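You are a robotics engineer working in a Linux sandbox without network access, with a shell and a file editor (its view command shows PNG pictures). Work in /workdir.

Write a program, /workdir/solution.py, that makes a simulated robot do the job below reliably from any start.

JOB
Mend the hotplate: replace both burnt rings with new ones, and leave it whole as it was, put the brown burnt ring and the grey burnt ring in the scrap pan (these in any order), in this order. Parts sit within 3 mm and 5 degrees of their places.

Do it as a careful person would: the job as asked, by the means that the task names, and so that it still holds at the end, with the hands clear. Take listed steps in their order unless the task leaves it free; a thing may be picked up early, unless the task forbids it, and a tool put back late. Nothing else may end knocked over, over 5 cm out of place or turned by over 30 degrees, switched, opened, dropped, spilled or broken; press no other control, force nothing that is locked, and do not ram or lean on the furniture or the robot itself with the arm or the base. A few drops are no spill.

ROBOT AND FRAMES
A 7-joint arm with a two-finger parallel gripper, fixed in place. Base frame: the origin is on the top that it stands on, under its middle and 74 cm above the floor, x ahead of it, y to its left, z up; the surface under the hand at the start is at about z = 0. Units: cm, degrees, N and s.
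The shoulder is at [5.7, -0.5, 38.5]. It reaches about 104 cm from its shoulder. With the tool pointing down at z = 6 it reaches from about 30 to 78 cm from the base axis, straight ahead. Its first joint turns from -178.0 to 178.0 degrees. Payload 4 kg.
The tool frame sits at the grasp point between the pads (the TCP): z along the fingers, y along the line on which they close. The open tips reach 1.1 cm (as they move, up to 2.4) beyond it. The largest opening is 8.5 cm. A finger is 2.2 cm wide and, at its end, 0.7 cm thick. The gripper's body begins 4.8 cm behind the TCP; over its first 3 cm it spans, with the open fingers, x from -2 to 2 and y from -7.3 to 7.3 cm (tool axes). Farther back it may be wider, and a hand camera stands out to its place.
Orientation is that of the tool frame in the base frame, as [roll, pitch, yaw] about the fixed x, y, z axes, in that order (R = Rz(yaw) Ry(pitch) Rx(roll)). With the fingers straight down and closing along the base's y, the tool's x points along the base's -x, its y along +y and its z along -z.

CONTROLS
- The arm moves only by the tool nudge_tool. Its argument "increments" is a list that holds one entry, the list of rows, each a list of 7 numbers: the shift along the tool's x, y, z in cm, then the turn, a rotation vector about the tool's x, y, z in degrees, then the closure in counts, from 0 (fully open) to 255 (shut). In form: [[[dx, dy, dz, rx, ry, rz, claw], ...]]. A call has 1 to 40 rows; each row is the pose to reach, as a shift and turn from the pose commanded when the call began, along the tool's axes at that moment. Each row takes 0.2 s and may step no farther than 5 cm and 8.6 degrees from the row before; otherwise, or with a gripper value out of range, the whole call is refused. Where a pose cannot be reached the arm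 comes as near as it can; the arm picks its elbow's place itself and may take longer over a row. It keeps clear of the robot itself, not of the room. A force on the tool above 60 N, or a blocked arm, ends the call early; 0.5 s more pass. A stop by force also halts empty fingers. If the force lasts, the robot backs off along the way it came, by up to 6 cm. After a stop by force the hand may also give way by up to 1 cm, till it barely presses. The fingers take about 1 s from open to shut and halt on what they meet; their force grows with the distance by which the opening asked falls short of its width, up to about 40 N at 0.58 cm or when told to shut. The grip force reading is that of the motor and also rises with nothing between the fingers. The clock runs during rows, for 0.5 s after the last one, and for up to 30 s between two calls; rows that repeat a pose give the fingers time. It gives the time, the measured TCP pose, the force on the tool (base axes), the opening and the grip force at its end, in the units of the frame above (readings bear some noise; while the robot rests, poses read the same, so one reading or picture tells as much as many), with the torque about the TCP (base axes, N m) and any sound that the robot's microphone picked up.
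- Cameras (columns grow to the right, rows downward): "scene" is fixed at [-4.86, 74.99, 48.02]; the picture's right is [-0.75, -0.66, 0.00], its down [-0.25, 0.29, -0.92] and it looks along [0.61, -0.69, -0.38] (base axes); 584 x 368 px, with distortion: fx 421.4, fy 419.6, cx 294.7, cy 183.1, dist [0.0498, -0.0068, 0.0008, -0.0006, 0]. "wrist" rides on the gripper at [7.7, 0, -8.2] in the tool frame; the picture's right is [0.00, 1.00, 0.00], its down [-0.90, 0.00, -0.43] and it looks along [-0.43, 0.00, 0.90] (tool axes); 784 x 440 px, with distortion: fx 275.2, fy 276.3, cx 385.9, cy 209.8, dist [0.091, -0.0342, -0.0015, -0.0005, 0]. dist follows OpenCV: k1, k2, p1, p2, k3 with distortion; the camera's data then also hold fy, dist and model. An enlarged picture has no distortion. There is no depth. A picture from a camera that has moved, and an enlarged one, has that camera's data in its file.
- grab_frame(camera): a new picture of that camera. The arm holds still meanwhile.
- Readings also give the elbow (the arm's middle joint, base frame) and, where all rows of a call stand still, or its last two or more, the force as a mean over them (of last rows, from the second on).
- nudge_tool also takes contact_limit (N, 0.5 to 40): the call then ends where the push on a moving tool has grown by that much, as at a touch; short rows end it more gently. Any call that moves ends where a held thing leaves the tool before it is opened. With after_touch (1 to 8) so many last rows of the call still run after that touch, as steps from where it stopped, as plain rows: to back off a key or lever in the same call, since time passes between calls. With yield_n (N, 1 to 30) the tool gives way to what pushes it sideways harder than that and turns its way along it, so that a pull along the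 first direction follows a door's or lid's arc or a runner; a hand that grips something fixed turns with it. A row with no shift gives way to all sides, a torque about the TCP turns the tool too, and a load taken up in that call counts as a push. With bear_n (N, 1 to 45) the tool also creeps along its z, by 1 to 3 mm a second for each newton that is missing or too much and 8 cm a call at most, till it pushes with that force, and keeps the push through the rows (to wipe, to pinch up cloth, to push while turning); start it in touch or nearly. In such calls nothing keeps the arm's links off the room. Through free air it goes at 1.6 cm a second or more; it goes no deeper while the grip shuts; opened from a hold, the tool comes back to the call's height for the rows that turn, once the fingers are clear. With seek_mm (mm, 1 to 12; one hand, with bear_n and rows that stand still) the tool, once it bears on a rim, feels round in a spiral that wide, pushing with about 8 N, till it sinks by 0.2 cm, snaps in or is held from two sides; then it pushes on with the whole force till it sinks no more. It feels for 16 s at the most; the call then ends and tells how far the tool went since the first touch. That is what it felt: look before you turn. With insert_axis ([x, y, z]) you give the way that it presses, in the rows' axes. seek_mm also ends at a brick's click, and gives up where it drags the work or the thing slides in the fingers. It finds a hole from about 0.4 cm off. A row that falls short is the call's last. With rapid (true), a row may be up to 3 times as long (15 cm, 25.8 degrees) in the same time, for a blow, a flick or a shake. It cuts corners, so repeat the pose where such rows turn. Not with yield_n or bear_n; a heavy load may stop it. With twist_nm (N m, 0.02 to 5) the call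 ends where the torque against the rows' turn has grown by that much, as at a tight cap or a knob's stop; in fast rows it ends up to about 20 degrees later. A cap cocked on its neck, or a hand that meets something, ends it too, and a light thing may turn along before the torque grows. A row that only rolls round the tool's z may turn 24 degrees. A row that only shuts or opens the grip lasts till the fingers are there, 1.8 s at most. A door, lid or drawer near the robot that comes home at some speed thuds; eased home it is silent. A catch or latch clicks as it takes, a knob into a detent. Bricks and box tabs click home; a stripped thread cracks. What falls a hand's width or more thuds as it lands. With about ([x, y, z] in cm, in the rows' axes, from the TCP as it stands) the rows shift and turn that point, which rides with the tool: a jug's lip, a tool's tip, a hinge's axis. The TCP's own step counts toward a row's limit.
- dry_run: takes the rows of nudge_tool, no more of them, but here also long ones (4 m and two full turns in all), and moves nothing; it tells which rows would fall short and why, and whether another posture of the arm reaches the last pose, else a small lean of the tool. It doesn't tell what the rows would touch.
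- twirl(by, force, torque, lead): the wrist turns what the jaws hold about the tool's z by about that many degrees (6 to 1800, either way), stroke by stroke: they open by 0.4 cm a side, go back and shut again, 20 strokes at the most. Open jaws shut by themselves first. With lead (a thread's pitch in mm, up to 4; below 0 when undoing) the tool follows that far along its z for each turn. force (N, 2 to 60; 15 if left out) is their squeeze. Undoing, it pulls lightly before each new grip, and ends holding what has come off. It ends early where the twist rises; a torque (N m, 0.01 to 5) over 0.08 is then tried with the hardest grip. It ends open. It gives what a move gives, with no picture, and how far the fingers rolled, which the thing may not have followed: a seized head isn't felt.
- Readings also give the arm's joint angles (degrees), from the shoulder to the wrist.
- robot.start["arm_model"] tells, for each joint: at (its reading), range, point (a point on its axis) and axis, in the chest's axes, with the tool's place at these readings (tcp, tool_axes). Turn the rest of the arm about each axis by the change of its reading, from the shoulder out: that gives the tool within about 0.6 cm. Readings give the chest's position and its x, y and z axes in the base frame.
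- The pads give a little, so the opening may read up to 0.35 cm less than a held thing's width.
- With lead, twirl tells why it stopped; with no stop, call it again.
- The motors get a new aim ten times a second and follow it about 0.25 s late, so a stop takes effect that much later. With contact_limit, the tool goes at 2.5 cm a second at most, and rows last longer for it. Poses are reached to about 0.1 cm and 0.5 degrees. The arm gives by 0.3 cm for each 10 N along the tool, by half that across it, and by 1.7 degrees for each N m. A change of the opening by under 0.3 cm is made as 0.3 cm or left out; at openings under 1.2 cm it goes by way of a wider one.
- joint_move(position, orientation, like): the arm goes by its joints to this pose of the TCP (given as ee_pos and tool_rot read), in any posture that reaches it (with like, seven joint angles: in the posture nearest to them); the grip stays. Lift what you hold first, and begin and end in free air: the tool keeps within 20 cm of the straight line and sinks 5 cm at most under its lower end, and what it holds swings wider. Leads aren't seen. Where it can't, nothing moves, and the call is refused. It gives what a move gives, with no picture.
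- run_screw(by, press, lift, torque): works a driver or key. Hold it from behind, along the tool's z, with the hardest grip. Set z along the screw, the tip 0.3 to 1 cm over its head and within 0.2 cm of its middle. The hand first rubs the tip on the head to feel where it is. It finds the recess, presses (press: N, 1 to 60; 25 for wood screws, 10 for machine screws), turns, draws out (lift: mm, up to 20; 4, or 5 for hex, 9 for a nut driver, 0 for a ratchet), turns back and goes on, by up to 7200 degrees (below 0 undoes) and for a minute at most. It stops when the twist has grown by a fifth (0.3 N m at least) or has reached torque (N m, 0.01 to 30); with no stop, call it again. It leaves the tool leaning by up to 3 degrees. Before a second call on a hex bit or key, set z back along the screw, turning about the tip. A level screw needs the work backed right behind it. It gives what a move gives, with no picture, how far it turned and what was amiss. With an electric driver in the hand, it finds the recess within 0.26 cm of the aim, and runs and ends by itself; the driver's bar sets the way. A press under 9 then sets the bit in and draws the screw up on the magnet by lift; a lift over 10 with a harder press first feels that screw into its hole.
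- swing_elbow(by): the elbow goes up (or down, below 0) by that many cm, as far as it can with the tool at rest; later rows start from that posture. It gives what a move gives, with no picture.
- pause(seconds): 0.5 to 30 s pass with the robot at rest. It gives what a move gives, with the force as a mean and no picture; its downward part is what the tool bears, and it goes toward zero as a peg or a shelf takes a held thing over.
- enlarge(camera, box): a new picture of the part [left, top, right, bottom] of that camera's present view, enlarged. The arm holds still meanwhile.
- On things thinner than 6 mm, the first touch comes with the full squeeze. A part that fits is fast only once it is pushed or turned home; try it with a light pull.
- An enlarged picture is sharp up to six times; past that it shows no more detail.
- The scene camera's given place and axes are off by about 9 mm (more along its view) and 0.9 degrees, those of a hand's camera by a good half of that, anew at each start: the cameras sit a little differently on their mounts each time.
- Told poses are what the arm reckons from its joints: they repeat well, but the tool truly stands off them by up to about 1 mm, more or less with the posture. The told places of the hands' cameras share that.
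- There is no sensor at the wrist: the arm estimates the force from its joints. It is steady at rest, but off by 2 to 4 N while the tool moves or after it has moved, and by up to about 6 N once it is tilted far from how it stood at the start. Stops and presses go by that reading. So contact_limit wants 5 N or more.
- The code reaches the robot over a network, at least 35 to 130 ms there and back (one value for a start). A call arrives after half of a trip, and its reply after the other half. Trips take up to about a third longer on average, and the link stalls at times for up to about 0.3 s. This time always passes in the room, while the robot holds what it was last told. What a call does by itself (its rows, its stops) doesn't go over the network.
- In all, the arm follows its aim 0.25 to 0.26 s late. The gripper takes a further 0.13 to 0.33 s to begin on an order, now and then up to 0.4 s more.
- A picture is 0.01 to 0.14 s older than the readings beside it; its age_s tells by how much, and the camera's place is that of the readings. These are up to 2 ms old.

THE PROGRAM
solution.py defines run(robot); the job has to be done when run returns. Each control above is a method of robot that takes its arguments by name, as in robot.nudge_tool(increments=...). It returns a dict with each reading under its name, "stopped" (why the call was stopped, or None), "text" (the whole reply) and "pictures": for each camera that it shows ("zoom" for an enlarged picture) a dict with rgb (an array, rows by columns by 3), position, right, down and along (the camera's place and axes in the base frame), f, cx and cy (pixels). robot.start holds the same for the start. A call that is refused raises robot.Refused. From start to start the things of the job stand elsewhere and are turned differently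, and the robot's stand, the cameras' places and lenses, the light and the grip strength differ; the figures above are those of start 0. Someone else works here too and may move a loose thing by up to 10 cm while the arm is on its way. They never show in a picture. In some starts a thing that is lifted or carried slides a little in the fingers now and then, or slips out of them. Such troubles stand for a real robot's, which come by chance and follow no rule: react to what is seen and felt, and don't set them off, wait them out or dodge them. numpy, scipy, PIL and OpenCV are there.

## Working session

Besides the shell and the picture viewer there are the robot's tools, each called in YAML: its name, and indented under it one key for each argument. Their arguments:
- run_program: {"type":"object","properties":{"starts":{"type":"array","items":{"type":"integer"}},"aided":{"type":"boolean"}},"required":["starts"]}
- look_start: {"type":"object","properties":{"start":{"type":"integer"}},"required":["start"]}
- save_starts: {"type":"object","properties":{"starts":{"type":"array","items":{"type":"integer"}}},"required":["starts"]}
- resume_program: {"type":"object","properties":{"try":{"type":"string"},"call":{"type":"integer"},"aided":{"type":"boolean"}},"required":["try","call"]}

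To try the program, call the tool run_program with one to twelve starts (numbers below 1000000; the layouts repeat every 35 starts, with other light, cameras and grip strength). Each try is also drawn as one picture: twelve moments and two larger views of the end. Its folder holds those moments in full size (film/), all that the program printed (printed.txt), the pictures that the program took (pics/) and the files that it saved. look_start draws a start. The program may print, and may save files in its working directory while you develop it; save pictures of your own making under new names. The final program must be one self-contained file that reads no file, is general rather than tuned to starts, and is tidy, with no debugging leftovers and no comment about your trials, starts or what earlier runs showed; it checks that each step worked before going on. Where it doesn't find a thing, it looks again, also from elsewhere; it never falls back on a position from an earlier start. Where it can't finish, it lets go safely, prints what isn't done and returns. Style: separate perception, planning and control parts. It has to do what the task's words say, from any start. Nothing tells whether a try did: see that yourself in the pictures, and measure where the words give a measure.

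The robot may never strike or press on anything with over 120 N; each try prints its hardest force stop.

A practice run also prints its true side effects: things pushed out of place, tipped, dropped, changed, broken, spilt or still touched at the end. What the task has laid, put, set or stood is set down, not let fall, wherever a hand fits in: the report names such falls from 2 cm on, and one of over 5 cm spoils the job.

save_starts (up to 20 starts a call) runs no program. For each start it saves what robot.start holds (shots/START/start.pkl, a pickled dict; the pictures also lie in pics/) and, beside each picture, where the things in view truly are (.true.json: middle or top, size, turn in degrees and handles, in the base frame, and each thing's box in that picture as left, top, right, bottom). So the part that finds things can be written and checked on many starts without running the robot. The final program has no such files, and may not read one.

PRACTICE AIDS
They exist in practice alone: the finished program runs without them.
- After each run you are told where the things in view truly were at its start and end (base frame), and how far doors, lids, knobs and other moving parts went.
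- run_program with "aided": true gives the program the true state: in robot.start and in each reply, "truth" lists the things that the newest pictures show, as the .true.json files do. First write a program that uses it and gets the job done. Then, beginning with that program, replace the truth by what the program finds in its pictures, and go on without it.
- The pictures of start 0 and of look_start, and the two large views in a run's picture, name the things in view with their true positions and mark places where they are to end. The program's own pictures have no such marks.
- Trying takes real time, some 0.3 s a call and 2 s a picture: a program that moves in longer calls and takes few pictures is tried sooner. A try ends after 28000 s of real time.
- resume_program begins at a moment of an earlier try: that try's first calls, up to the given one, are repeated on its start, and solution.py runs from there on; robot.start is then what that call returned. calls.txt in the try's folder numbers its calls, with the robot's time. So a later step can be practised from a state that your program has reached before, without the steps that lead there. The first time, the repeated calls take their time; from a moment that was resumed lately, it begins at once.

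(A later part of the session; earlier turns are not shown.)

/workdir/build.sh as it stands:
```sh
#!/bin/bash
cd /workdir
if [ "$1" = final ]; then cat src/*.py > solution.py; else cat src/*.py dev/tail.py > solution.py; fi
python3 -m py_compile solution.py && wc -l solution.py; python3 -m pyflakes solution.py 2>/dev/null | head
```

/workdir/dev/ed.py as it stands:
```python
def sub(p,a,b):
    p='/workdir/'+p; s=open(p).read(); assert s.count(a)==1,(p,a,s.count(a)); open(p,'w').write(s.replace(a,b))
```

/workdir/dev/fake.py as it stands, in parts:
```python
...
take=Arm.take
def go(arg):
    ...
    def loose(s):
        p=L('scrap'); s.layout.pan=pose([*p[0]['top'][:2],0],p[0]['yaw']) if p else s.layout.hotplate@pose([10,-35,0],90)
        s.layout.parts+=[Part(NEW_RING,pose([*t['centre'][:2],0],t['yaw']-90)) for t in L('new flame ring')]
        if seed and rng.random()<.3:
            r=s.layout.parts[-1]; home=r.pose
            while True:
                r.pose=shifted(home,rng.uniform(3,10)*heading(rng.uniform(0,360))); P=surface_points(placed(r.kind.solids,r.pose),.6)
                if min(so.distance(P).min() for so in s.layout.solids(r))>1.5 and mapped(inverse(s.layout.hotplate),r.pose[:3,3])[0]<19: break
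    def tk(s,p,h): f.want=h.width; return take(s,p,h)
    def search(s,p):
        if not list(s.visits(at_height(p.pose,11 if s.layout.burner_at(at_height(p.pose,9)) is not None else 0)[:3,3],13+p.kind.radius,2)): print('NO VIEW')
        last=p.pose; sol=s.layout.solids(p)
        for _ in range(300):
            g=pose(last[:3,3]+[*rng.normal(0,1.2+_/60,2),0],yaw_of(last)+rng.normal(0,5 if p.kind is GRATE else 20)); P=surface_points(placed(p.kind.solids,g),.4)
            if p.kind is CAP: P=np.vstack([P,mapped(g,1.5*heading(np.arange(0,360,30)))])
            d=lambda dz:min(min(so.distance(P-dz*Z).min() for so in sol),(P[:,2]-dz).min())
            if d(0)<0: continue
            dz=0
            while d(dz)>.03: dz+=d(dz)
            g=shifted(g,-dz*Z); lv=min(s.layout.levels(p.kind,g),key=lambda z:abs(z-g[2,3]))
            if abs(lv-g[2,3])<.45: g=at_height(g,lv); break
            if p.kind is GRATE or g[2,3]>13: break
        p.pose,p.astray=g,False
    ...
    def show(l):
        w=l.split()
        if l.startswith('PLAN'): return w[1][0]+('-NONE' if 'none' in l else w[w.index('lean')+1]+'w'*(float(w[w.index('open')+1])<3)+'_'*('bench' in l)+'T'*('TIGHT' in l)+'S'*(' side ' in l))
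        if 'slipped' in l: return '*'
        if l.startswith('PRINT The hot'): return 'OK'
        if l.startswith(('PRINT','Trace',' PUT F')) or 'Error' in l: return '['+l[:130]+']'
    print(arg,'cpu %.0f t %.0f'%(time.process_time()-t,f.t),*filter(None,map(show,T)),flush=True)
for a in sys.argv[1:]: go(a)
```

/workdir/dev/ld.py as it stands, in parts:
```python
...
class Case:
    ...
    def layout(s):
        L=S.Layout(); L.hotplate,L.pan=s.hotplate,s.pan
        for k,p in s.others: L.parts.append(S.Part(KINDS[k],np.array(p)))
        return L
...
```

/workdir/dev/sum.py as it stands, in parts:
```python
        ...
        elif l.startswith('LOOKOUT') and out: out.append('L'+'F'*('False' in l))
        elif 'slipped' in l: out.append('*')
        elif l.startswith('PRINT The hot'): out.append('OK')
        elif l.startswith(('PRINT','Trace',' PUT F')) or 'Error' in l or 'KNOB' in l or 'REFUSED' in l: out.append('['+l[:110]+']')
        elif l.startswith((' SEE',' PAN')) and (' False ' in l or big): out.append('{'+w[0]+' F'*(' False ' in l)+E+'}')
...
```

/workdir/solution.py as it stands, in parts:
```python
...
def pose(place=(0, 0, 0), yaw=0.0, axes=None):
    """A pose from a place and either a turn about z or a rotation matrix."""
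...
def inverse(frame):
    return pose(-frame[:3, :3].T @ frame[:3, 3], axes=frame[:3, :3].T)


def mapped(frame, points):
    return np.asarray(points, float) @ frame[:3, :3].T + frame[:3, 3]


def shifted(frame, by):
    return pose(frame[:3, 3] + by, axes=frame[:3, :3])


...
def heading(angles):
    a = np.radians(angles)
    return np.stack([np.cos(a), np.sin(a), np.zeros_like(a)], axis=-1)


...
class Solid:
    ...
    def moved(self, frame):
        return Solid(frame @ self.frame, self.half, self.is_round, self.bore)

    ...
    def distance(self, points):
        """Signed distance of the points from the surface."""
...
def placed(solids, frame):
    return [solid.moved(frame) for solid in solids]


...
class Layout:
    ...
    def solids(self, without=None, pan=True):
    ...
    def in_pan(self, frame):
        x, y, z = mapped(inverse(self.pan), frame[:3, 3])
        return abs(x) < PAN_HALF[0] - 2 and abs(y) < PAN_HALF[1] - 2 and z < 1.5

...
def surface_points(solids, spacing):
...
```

```bash
cd /workdir; python3 - <<'E'
import sys; sys.path.insert(0,'dev')
from ed import sub
sub('dev/fake.py','''        if seed and rng.random()<.3:
            r=s.layout.parts[-1]; home=r.pose
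            while True:
                r.pose=shifted(home,rng.uniform(3,10)*heading(rng.uniform(0,360))); P=surface_points(placed(r.kind.solids,r.pose),.6)
                if min(so.distance(P).min() for so in s.layout.solids(r))>1.5 and mapped(inverse(s.layout.hotplate),r.pose[:3,3])[0]<19: break
    def tk(s,p,h): f.want=h.width; return take(s,p,h)
    def search(s,p):
''','''    f.mover=rng.integers(0,4) if seed else -1; f.moved={}
    def tk(s,p,h):
        f.want=h.width
        if p.pose[2,3]<.1:
            f.mover-=1
            if f.mover==-1:
                while True:
                    g=shifted(p.pose,rng.uniform(5,10)*heading(rng.uniform(0,360))); P=surface_points(placed(p.kind.solids,g),.6)
                    if min(so.distance(P).min() for so in s.layout.solids(p,backdrop=False))>.8 and mapped(inverse(s.layout.hotplate),g[:3,3])[0]<19 and not s.layout.in_pan(g): break
                f.moved[p]=g; f.want=0
        return take(s,p,h)
    def search(s,p):
''')
sub('dev/fake.py','''        last=p.pose; sol=s.layout.solids(p)
''','''        if p in f.moved: p.pose,p.astray=f.moved.pop(p),False; return
        if not p.fallen: p.astray=False; return
        last=p.pose; sol=s.layout.solids(p)
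''')
sub('dev/fake.py',"        if 'slipped' in l: return '*'\n","        if 'slipped' in l: return '*'\n        if 'did not get hold' in l: return 'M'\n        if 'reached; trying' in l: return 'D'\n")
sub('dev/sum.py',"        elif 'slipped' in l: out.append('*')\n","        elif 'slipped' in l: out.append('*')\n        elif 'did not get hold' in l: out.append('M')\n")
E
./build.sh; cp solution.py /tmp/sol_a.py
(SOL=/tmp/sol_a.py python3 dev/fake.py $(seq 0 2 34) > /tmp/a0.txt 2>&1 &) ; SOL=/tmp/sol_a.py timeout 560 python3 dev/fake.py $(seq 1 2 34) > /tmp/a1.txt 2>&1; sleep 20; sort -n /tmp/a0.txt /tmp/a1.txt | cut -c1-170
```

```text
2178 solution.py
0 cpu 9 t 289 g0 c0 b-10_ n0 c0 g0 g0 c0 b-10_ n-20 c0 g0 b20 b10 OK
1 cpu 9 t 287 g0 c0 b10_ n-10 c0 g0 g0 c0 b0_ n-30 c0 g0 b30 b20 OK
2 cpu 10 t 297 g0 c0 b10_ n0 c0 g0 g0 c0 b0_ n-20 c0 g0 b20 b0 OK
3 cpu 8 t 285 g0 c0 b10_ n0 c0 g0 g0 c0 b0_ n0 c0 g0 b30 b20 OK
4 cpu 11 t 307 g0 c0 b10_ n-10S c0 g0 g0 c-10 b0_ n45S c10 g0 b10 b0 OK
5 cpu 8 t 281 g0 c0 b10_ n0 c0 g0 g0 c0 b10_ n0 c0 g0 b30 b20 OK
6 cpu 8 t 293 g0 c0 b0_ n0 c0 g0 g0 c0 b0_ n0 c0 g0 b20 b10 OK
7 cpu 8 t 293 g0 c0 b10_ n-10 c0 g0 g0 c0 b-10_ n0 c0 g0 b20 b20 OK
8 cpu 8 t 293 g0 c0 b10_ n-10 c0 g0 g0 c0 b10_ n0 c0 g0 b30 b20 OK
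9 cpu 9 t 295 g0 c0 b10_ n0 c0 g0 g0 c0 b10_ n-20 c0 g0 b30 b20 OK
10 cpu 6 t 283 g0 c0 b0_ n-10 c0 g0 g0 c-10 b-10_ n-10 c-10 g0 b10 b0 OK
11 cpu 9 t 288 g0 c0 b0_ n0 c0 g0 g0 c-10 b-10_ n-10 c-10 g0 b20 b0 OK
12 cpu 9 t 288 g0 c0 b10_ n-10 c0 g0 g0 c0 b-10_ n0 c0 g0 b30 b20 OK
13 cpu 13 t 296 g0 c0 b10_ n-10 c0 g0 g0 c0 b20_ n0 c0 g0 b20w b38 OK
14 cpu 12 t 292 g0 c0 b20_ n0 c0 g0 g0 c0 b-10_ n-36S c0 g0 b30 b20 OK
15 cpu 8 t 289 g0 c0 b0_ n-10S c0 g0 g0 c-20 b-10_ n-20S c-20 g0 b10 b0 OK
16 cpu 12 t 310 g0 c0 b-10_ n10 c0 g0 g0 c0 b-10_ n-NONE n45_ n10 c0 g0 b-10 b-10 OK
17 cpu 8 t 293 g0 c0 b0_ n-10S c0 g0 g0 c0 b0_ n-10 c0 g0 b10 b0 OK
18 cpu 7 t 276 g0 c0 b0_ n0 c0 g0 g0 c-10 b-10_ n-10 c-10 g0 b10 b0 OK
19 cpu 8 t 288 g0 c0 b0_ n10 c0 g0 g0 c0 b-10_ n30 c0 g0 b0 b-10 OK
20 cpu 7 t 285 g0 c0 b-10_ n0 c0 g0 g0 c0 b-10_ n10 c0 g0 b-10 b-10 OK
21 cpu 9 t 293 g0 c0 b-10_ n-20S c0 g0 g0 c0 b10_ n0 c0 g0 b10 b20 OK
22 cpu 9 t 282 g0 c0 b10_ n-20S c0 g0 g0 c0 b-10_ n0 c0 g0 b20 b10 OK
23 cpu 8 t 301 g0 c0 b10_ n-10 c0 g0 g0 c0 b10_ n0 c0 g0 b30 b30 OK
24 cpu 9 t 288 g0 c0 b10_ n-10 c0 g0 g0 c0 b-10_ n0 c0 g0 b20 b-10 OK
25 cpu 9 t 293 g0 c0 b0_ n-10 c0 g0 g0 c0 b0_ n0 c0 g0 b20 b10 OK
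26 cpu 9 t 289 g0 c0 b10_ n-10 c0 g0 g0 c0 b0_ n-20 c0 g0 b30 b20 OK
27 cpu 9 t 283 g0 c0 b10_ n0 c0 g0 g0 c0 b10_ n0 c0 g0 b30 b20 OK
28 cpu 11 t 300 g0 c0 b0_ n-10 c0 g0 g0 c0 b-10_ n0 c0 g0 b20 b-10 OK
29 cpu 9 t 290 g0 c0 b10_ n0 c0 g0 g0 c0 b-10_ n-10 c0 g0 b30 b20 OK
30 cpu 9 t 307 g0 c0 b10_ n-NONE n-10 c0 g0 g0 c0 b-10_ n-NONE n-20w_ n-10 c0 g0 b20 b10 OK
31 cpu 7 t 287 g0 c0 b10_ n0 c0 g0 g0 c0 b0_ n0 c0 g0 b10 b0 OK
32 cpu 7 t 288 g0 c0 b10_ n0 c0 g0 g0 c0 b-10_ n0 c0 g0 b20 b-10 OK
33 cpu 9 t 292 g0 c0 b10_ n0 c0 g0 g0 c0 b-10_ n0 c0 g0 b30 b20 OK
34 cpu 8 t 291 g0 c0 b10_ n10 c0 g0 g0 c0 b-10_ n0 c0 g0 b20 b20 OK
```

```bash
cd /workdir; grep -h "side" /tmp/fake_4.txt /tmp/fake_14.txt /tmp/fake_15.txt /tmp/fake_17.txt /tmp/fake_21.txt /tmp/fake_22.txt | cut -c1-170; python3 dev/sum.py 01[4-8]_start{4,14,15,30} 2>&1 | cut -c1-220; (SOL=/tmp/sol_a.py nice python3 dev/fake.py $(for s in 1 2 3 4; do for n in $(seq 0 34); do echo $n:$s; done; done) > /tmp/mc3.txt 2>&1 &)
```

```text
PLAN new ring from (33.40 18.60 0.00 y-20.0 t0.0) yaw 130 lean -10 roll 66 open 7.0 direct goal (55.00 2.00 9.90 y90.0 t0.0) side [-0.6  0.8  0. ] [0.6s]
PLAN new ring from (14.90 17.50 0.00 y-114.0 t0.0) yaw -129 lean 45 roll 154 open 7.0 direct goal (35.00 2.00 9.90 y90.0 t0.0) side [ 1.3  1.6 -0. ] [4.1s]
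PLAN new ring from (-9.60 23.20 0.00 y166.0 t0.0) yaw 166 lean -36 roll 5 open 7.0 direct goal (23.33 33.23 9.90 y135.0 t0.0) side [-1.   0.2  0. ] [2.8s]
PLAN new ring from (30.20 23.20 0.00 y-138.0 t0.0) yaw 72 lean -10 roll 4 open 7.0 direct goal (50.00 7.00 9.90 y90.0 t0.0) side [0.3 1.  0. ]
PLAN new ring from (14.00 23.30 0.00 y-122.0 t0.0) yaw 118 lean -20 roll 13 open 6.0 direct goal (30.00 7.00 9.90 y90.0 t0.0) side [-0.5  0.9  0. ] [2.8s]
PLAN new ring from (45.10 1.90 0.00 y-154.0 t0.0) yaw 41 lean -10 roll 14 open 7.0 direct goal (47.37 -23.32 9.90 y45.0 t0.0) side [0.8 0.7 0. ]
PLAN new ring from (41.00 27.90 0.00 y-96.0 t0.0) yaw 99 lean -20 roll 30 open 7.0 direct goal (60.00 12.00 9.90 y90.0 t0.0) side [-0.3  2.   0. ]
PLAN new ring from (39.10 33.10 0.00 y33.0 t0.0) yaw 63 lean -20 roll -5 open 7.0 direct goal (60.00 17.00 9.90 y90.0 t0.0) side [0.9 1.8 0. ]
015_start4 g0 c0 b0_ n-10 c0 g0 g0 c-10 b-10_ n-30_ n-30 * {#273 found} n-10 {GRIP#297} {SEE#310 e-0.0,-0.1,0.0,11.1} n0 c-10 * {#333 found} c-10 g0 b10 * {#413 found} b10 b0 OK
016_start14 g0 c0 b10_ n0 c0 g0 g0 c0 b-10_ n-30_ M {#202 found} n-30_ n0 c0 g0 b10 b30 OK
016_start15 g0 c0 b0_ n-10 {GRIP#92 e0.1,-0.1,0.1,-12.8} [ PUT FAILED] [ PUT FAILED] {SEE#96 F e0.1,-0.2,0.2,-5.6} {#102 found} c0 g0 g0 * {#156 found} g-2 * {#188 found} g-2 c-10 b10_ n-NONE n30_T n20_ n30_ n30_ n30_ n3
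017_start15 g0 c0 b0_ n-10S c0 g0 g0 c-20 b-10_ n-NONE n-30_ n-10 c-20 g0 b10 b0 OK
014_start30 g0 c0 b0_ n-NONE n-10 {GRIP#119 e-0.2,0.1,0.1,-4.9} c10 g0 {GRIP#153} g0 c0 b-10_ n-NONE n10wT [ PUT FAILED] n0 c-20 g0 b20 b10 OK
```

run_program:
  starts: [32,39,49,50,56]
  aided: true

```text
start 32: the program ran to its end; ended at 465 s after 314 calls; force stops 0; side effects: none; picture: runs/019_start32/film.png
truly, at the start (base frame, cm): new flame ring middle [10.6, 34.0, 0.8], turned -126.0 degrees; burner cap middle [55.0, 22.0, 11.7], turned 180.0 degrees; pan grate middle [55.0, 22.0, 11.3], turned 180.0 degrees; new flame ring middle [-1.8, 38.1, 0.8], turned 125.0 degrees; burner cap middle [35.0, 22.0, 11.7], turned 180.0 degrees; pan grate middle [35.0, 22.0, 11.3], turned 180.0 degrees; burnt ring middle [55.0, 22.0, 10.7], turned 180.0 degrees; burnt ring middle [35.0, 22.0, 10.7], turned 180.0 degrees; scrap top [78.7, 25.2, 0.4], turned 167.0 degrees; salvaged hotplate right knob middle [35.0, 34.1, 4.5], turned to 0.0 degrees (shut 0.0, open 90.0); salvaged hotplate middle [45.0, 21.0, 5.6], turned 180.0 degrees; salvaged hotplate left knob middle [55.0, 34.1, 4.5], turned to 0.0 degrees (shut 0.0, open 90.0)
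truly, at the end (base frame, cm): new flame ring middle [55.0, 22.0, 10.7], turned -180.0 degrees; burner cap middle [54.9, 21.9, 11.7], turned 176.0 degrees; pan grate middle [54.9, 22.0, 11.3], turned 180.0 degrees; new flame ring middle [35.0, 22.0, 10.7], turned -180.0 degrees; burner cap middle [35.1, 22.0, 11.7], turned 180.0 degrees; pan grate middle [35.1, 22.0, 11.3], turned 180.0 degrees; burnt ring middle [81.7, 24.5, 1.2], turned 169.0 degrees; burnt ring middle [75.8, 25.6, 1.2], turned -162.0 degrees; scrap top [78.7, 25.2, 0.4], turned 167.0 degrees; scrap pan middle [78.7, 25.2, 1.5], turned 167.0 degrees; salvaged hotplate left knob middle [55.0, 34.1, 4.5], turned to 0.0 degrees (shut 0.0, open 90.0)
truly, parts that move: salvaged hotplate right knob turns from 0 (shut) to 90 (open) degrees: 0 at the start, 0 to 0 on the way, 0 at the end; salvaged hotplate left knob turns from 0 (shut) to 90 (open) degrees: 0 at the start, 0 to 0 on the way, 0 at the end
the burnt ring slipped out of the fingers; trying again
The hotplate is mended and both burnt rings are in the scrap pan.

start 39: the program ran to its end; ended at 482 s after 338 calls; force stops 0; side effects: none; picture: runs/019_start39/film.png
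truly, at the start (base frame, cm): new flame ring middle [33.4, 18.6, 0.8], turned 70.0 degrees; burner cap middle [55.0, 2.0, 11.7], turned 180.0 degrees; pan grate middle [55.0, 2.0, 11.3], turned 180.0 degrees; new flame ring middle [14.9, 17.5, 0.8], turned -24.0 degrees; burner cap middle [35.0, 2.0, 11.7], turned 180.0 degrees; pan grate middle [35.0, 2.0, 11.3], turned 180.0 degrees; burnt ring middle [55.0, 2.0, 10.7], turned 180.0 degrees; burnt ring middle [35.0, 2.0, 10.7], turned 180.0 degrees; scrap top [76.9, 4.3, 0.4], turned -178.0 degrees; salvaged hotplate middle [45.0, 1.0, 5.6], turned 180.0 degrees; salvaged hotplate left knob middle [55.0, 14.1, 4.5], turned to -0.0 degrees (shut 0.0, open 90.0); salvaged hotplate right knob middle [35.0, 14.1, 4.5], turned to 0.0 degrees (shut 0.0, open 90.0); leaflet middle [38.5, -30.6, 13.3], turned 174.0 degrees
truly, at the end (base frame, cm): new flame ring middle [54.9, 2.0, 10.7], turned 180.0 degrees; burner cap middle [54.9, 2.0, 11.7], turned -180.0 degrees; pan grate middle [54.9, 2.1, 11.3], turned 180.0 degrees; new flame ring middle [35.0, 2.1, 10.7], turned 179.0 degrees; burner cap middle [35.0, 2.0, 11.7], turned 180.0 degrees; pan grate middle [35.0, 2.0, 11.3], turned -180.0 degrees; burnt ring middle [79.8, 4.5, 1.2], turned -178.0 degrees; burnt ring middle [73.2, 4.2, 1.2], turned -179.0 degrees; scrap top [76.9, 4.3, 0.4], turned -178.0 degrees; scrap pan middle [76.9, 4.3, 1.5], turned -178.0 degrees; salvaged hotplate left knob middle [55.0, 14.1, 4.5], turned to 0.0 degrees (shut 0.0, open 90.0); salvaged hotplate middle [45.0, 1.0, 5.6], turned 180.0 degrees
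truly, parts that move: salvaged hotplate left knob turns from 0 (shut) to 90 (open) degrees: -0 at the start, -0 to -0 on the way, 0 at the end; salvaged hotplate right knob turns from 0 (shut) to 90 (open) degrees: 0 at the start, 0 to 0 on the way, 0 at the end
the grate slipped out of the fingers; trying again
The hotplate is mended and both burnt rings are in the scrap pan.

start 49: the program ran to its end; ended at 455 s after 327 calls; force stops 0; side effects: none; picture: runs/019_start49/film.png
truly, at the start (base frame, cm): new flame ring middle [1.6, 30.2, 0.8], turned 170.0 degrees; burner cap middle [37.5, 47.4, 11.7], turned -135.0 degrees; pan grate middle [37.5, 47.4, 11.3], turned -135.0 degrees; new flame ring middle [-9.6, 23.2, 0.8], turned -104.0 degrees; burner cap middle [23.3, 33.2, 11.7], turned -135.0 degrees; pan grate middle [23.3, 33.2, 11.3], turned -135.0 degrees; burnt ring middle [37.5, 47.4, 10.7], turned -135.0 degrees; burnt ring middle [23.3, 33.2, 10.7], turned -135.0 degrees; scrap top [53.5, 64.1, 0.4], turned -133.0 degrees; salvaged hotplate middle [31.1, 39.6, 5.6], turned -135.0 degrees; leaflet middle [57.0, 28.9, 13.3], turned -142.0 degrees; salvaged hotplate left knob middle [28.9, 56.0, 4.5], turned to 0.0 degrees (shut 0.0, open 90.0); salvaged hotplate right knob middle [14.8, 41.8, 4.5], turned to 0.0 degrees (shut 0.0, open 90.0); scrap pan middle [53.5, 64.1, 1.5], turned -133.0 degrees
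truly, at the end (base frame, cm): new flame ring middle [37.5, 47.4, 10.7], turned -133.0 degrees; burner cap middle [37.5, 47.5, 11.7], turned -135.0 degrees; pan grate middle [37.6, 47.4, 11.3], turned -135.0 degrees; new flame ring middle [23.4, 33.3, 10.7], turned -135.0 degrees; burner cap middle [23.4, 33.2, 11.7], turned -135.0 degrees; pan grate middle [23.4, 33.3, 11.3], turned -135.0 degrees; burnt ring middle [55.6, 66.4, 1.2], turned -117.0 degrees; burnt ring middle [51.1, 61.4, 1.2], turned -117.0 degrees; scrap top [53.5, 64.1, 0.4], turned -133.0 degrees; salvaged hotplate left knob middle [28.9, 56.0, 4.5], turned to 0.0 degrees (shut 0.0, open 90.0); scrap pan middle [53.5, 64.1, 1.5], turned -133.0 degrees; salvaged hotplate middle [31.1, 39.6, 5.6], turned -135.0 degrees; leaflet middle [57.0, 28.9, 13.3], turned -142.0 degrees
truly, parts that move: salvaged hotplate left knob turns from 0 (shut) to 90 (open) degrees: 0 at the start, 0 to 0 on the way, 0 at the end; salvaged hotplate right knob turns from 0 (shut) to 90 (open) degrees: 0 at the start, 0 to 0 on the way, 0 at the end
The hotplate is mended and both burnt rings are in the scrap pan.

start 50: the program ran to its end; ended at 485 s after 270 calls; force stops 0; side effects: none; picture: runs/019_start50/film.png
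truly, at the start (base frame, cm): new flame ring middle [30.2, 23.2, 0.8], turned -48.0 degrees; burner cap middle [50.0, 7.0, 11.7], turned 180.0 degrees; pan grate middle [50.0, 7.0, 11.3], turned 180.0 degrees; new flame ring middle [14.0, 23.3, 0.8], turned -32.0 degrees; burner cap middle [30.0, 7.0, 11.7], turned 180.0 degrees; pan grate middle [30.0, 7.0, 11.3], turned 180.0 degrees; burnt ring middle [50.0, 7.0, 10.7], turned 180.0 degrees; burnt ring middle [30.0, 7.0, 10.7], turned 180.0 degrees; scrap top [75.9, 11.7, 0.4], turned 144.0 degrees; salvaged hotplate right knob middle [30.0, 19.1, 4.5], turned to 0.0 degrees (shut 0.0, open 90.0); salvaged hotplate left knob middle [50.0, 19.1, 4.5], turned to -0.0 degrees (shut 0.0, open 90.0)
truly, at the end (base frame, cm): new flame ring middle [50.1, 6.9, 10.7], turned 180.0 degrees; burner cap middle [50.1, 6.9, 11.7], turned 180.0 degrees; pan grate middle [50.1, 6.9, 11.3], turned -180.0 degrees; new flame ring middle [15.7, 15.4, 0.8], turned -33.0 degrees; burner cap middle [26.2, 12.0, 9.3], turned 135.0 degrees; pan grate middle [50.1, 6.9, 12.2], turned -135.0 degrees; burnt ring middle [65.2, 23.9, 0.8], turned -165.0 degrees; burnt ring middle [67.6, 1.3, 0.8], turned 165.0 degrees; scrap top [75.9, 11.7, 0.4], turned 144.0 degrees
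truly, parts that move: salvaged hotplate right knob turns from 0 (shut) to 90 (open) degrees: 0 at the start, 0 to 0 on the way, 0 at the end; salvaged hotplate left knob turns from 0 (shut) to 90 (open) degrees: -0 at the start, -0 to -0 on the way, 0 at the end
the fingers did not get hold of the new ring; trying again
the new ring cannot be reached; trying again
the new ring cannot be reached; trying again
Stopped because the new ring cannot be reached. Not done: the new ring of burner 2 is not in its place; the cap of burner 2 is not in its place; the grate of burner 2 is not in its place; the burnt ring of burner 2 is not in the pan; the burnt ring of burner 1 is not in the pan.

start 56: the program ran to its end; ended at 416 s after 302 calls; force stops 0; side effects: none; picture: runs/019_start56/film.png
truly, at the start (base frame, cm): new flame ring middle [41.0, 28.0, 0.8], turned -6.0 degrees; burner cap middle [60.0, 12.0, 11.7], turned -180.0 degrees; pan grate middle [60.0, 12.0, 11.3], turned -180.0 degrees; new flame ring middle [21.6, 26.1, 0.8], turned 76.0 degrees; burner cap middle [40.0, 12.0, 11.7], turned -180.0 degrees; pan grate middle [40.0, 12.0, 11.3], turned -180.0 degrees; burnt ring middle [60.0, 12.0, 10.7], turned -180.0 degrees; burnt ring middle [40.0, 12.0, 10.7], turned -180.0 degrees; scrap top [80.5, 18.6, 0.4], turned 175.0 degrees; salvaged hotplate right knob middle [40.0, 24.1, 4.5], turned to 0.0 degrees (shut 0.0, open 90.0); salvaged hotplate left knob middle [60.0, 24.1, 4.5], turned to 0.0 degrees (shut 0.0, open 90.0); salvaged hotplate middle [50.0, 11.0, 5.6], turned -180.0 degrees
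truly, at the end (base frame, cm): new flame ring middle [60.1, 12.0, 10.7], turned 180.0 degrees; burner cap middle [60.1, 11.9, 11.7], turned 180.0 degrees; pan grate middle [60.0, 12.0, 11.3], turned 180.0 degrees; new flame ring middle [40.0, 11.9, 10.7], turned -179.0 degrees; burner cap middle [40.0, 11.9, 11.7], turned 179.0 degrees; pan grate middle [40.0, 12.0, 11.3], turned 180.0 degrees; burnt ring middle [84.3, 18.2, 1.2], turned -124.0 degrees; burnt ring middle [77.6, 18.6, 1.2], turned 175.0 degrees; scrap top [80.5, 18.6, 0.4], turned 175.0 degrees; scrap pan middle [80.5, 18.6, 1.5], turned 175.0 degrees; salvaged hotplate left knob middle [60.0, 24.1, 4.5], turned to 0.0 degrees (shut 0.0, open 90.0); salvaged hotplate middle [50.0, 11.0, 5.6], turned -180.0 degrees
truly, parts that move: salvaged hotplate right knob turns from 0 (shut) to 90 (open) degrees: 0 at the start, 0 to 0 on the way, 0 at the end; salvaged hotplate left knob turns from 0 (shut) to 90 (open) degrees: 0 at the start, 0 to 0 on the way, 0 at the end
The hotplate is mended and both burnt rings are in the scrap pan.
```

```bash
cd /workdir; python3 dev/sum.py 019 | cut -c1-250; wc -l /tmp/mc3.txt; grep -v " OK$" /tmp/mc3.txt | cut -c1-200; ls pics | head -40; ls runs | head -30
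```

```text
019_start32 g0 c0 b10_ n0 c0 g0 g0 c0 b-10_ * {#191 found} n0 c0 g0 b20 b30 {GRIP#300 e-0.0,0.0,0.3,-0.4} OK
019_start39 g0 c0 b0_ n-10S c0 g0 g0 * {#151 found} L g0 c-10 b-10_ n45S c10 g0 b10 b0 OK
019_start49 g0 c0 b20_ n0 {GRIP#93 e-0.1,0.1,0.1,-4.8} n0 c0 g0 g0 c0 b-10_ n-36S [ PUT FAILED [0.6s]] {GRIP#212} n0 c0 g0 b30 b20 OK
019_start50 g0 c0 b0_ n-10S c0 g0 g0 c-20 b-10_ n-NONE n-30_ M {#205 found} n-NONE n-NONE L n-NONE n-NONE [PRINT the new ring cannot be reached; trying again] {#229 found} n-NONE n-NONE L n-NONE n-NONE [PRINT the new ring cannot be reached; trying ag
019_start56 g0 c0 b-10_ {GRIP#76} n-20S n-20S {GRIP#98} c10 g0 g0 c0 b10_ n0 c0 g0 {GRIP#238} b10 b20 OK
36 /tmp/mc3.txt
m1.png
m2.png
sheet0.png
sheet1.png
sheet2.png
002_start1
004_start0
005_start0
006_start0
007_start0
007_start13
007_start18
008_start4
009_start11
010_start11
010_start2
011_start11
011_start2
011_start3
011_start5
011_start7
011_start8
012_start0
012_start1
012_start10
012_start12
012_start13
012_start14
012_start15
012_start4
012_start6
012_start9
013_start12
014_start0
014_start3
```

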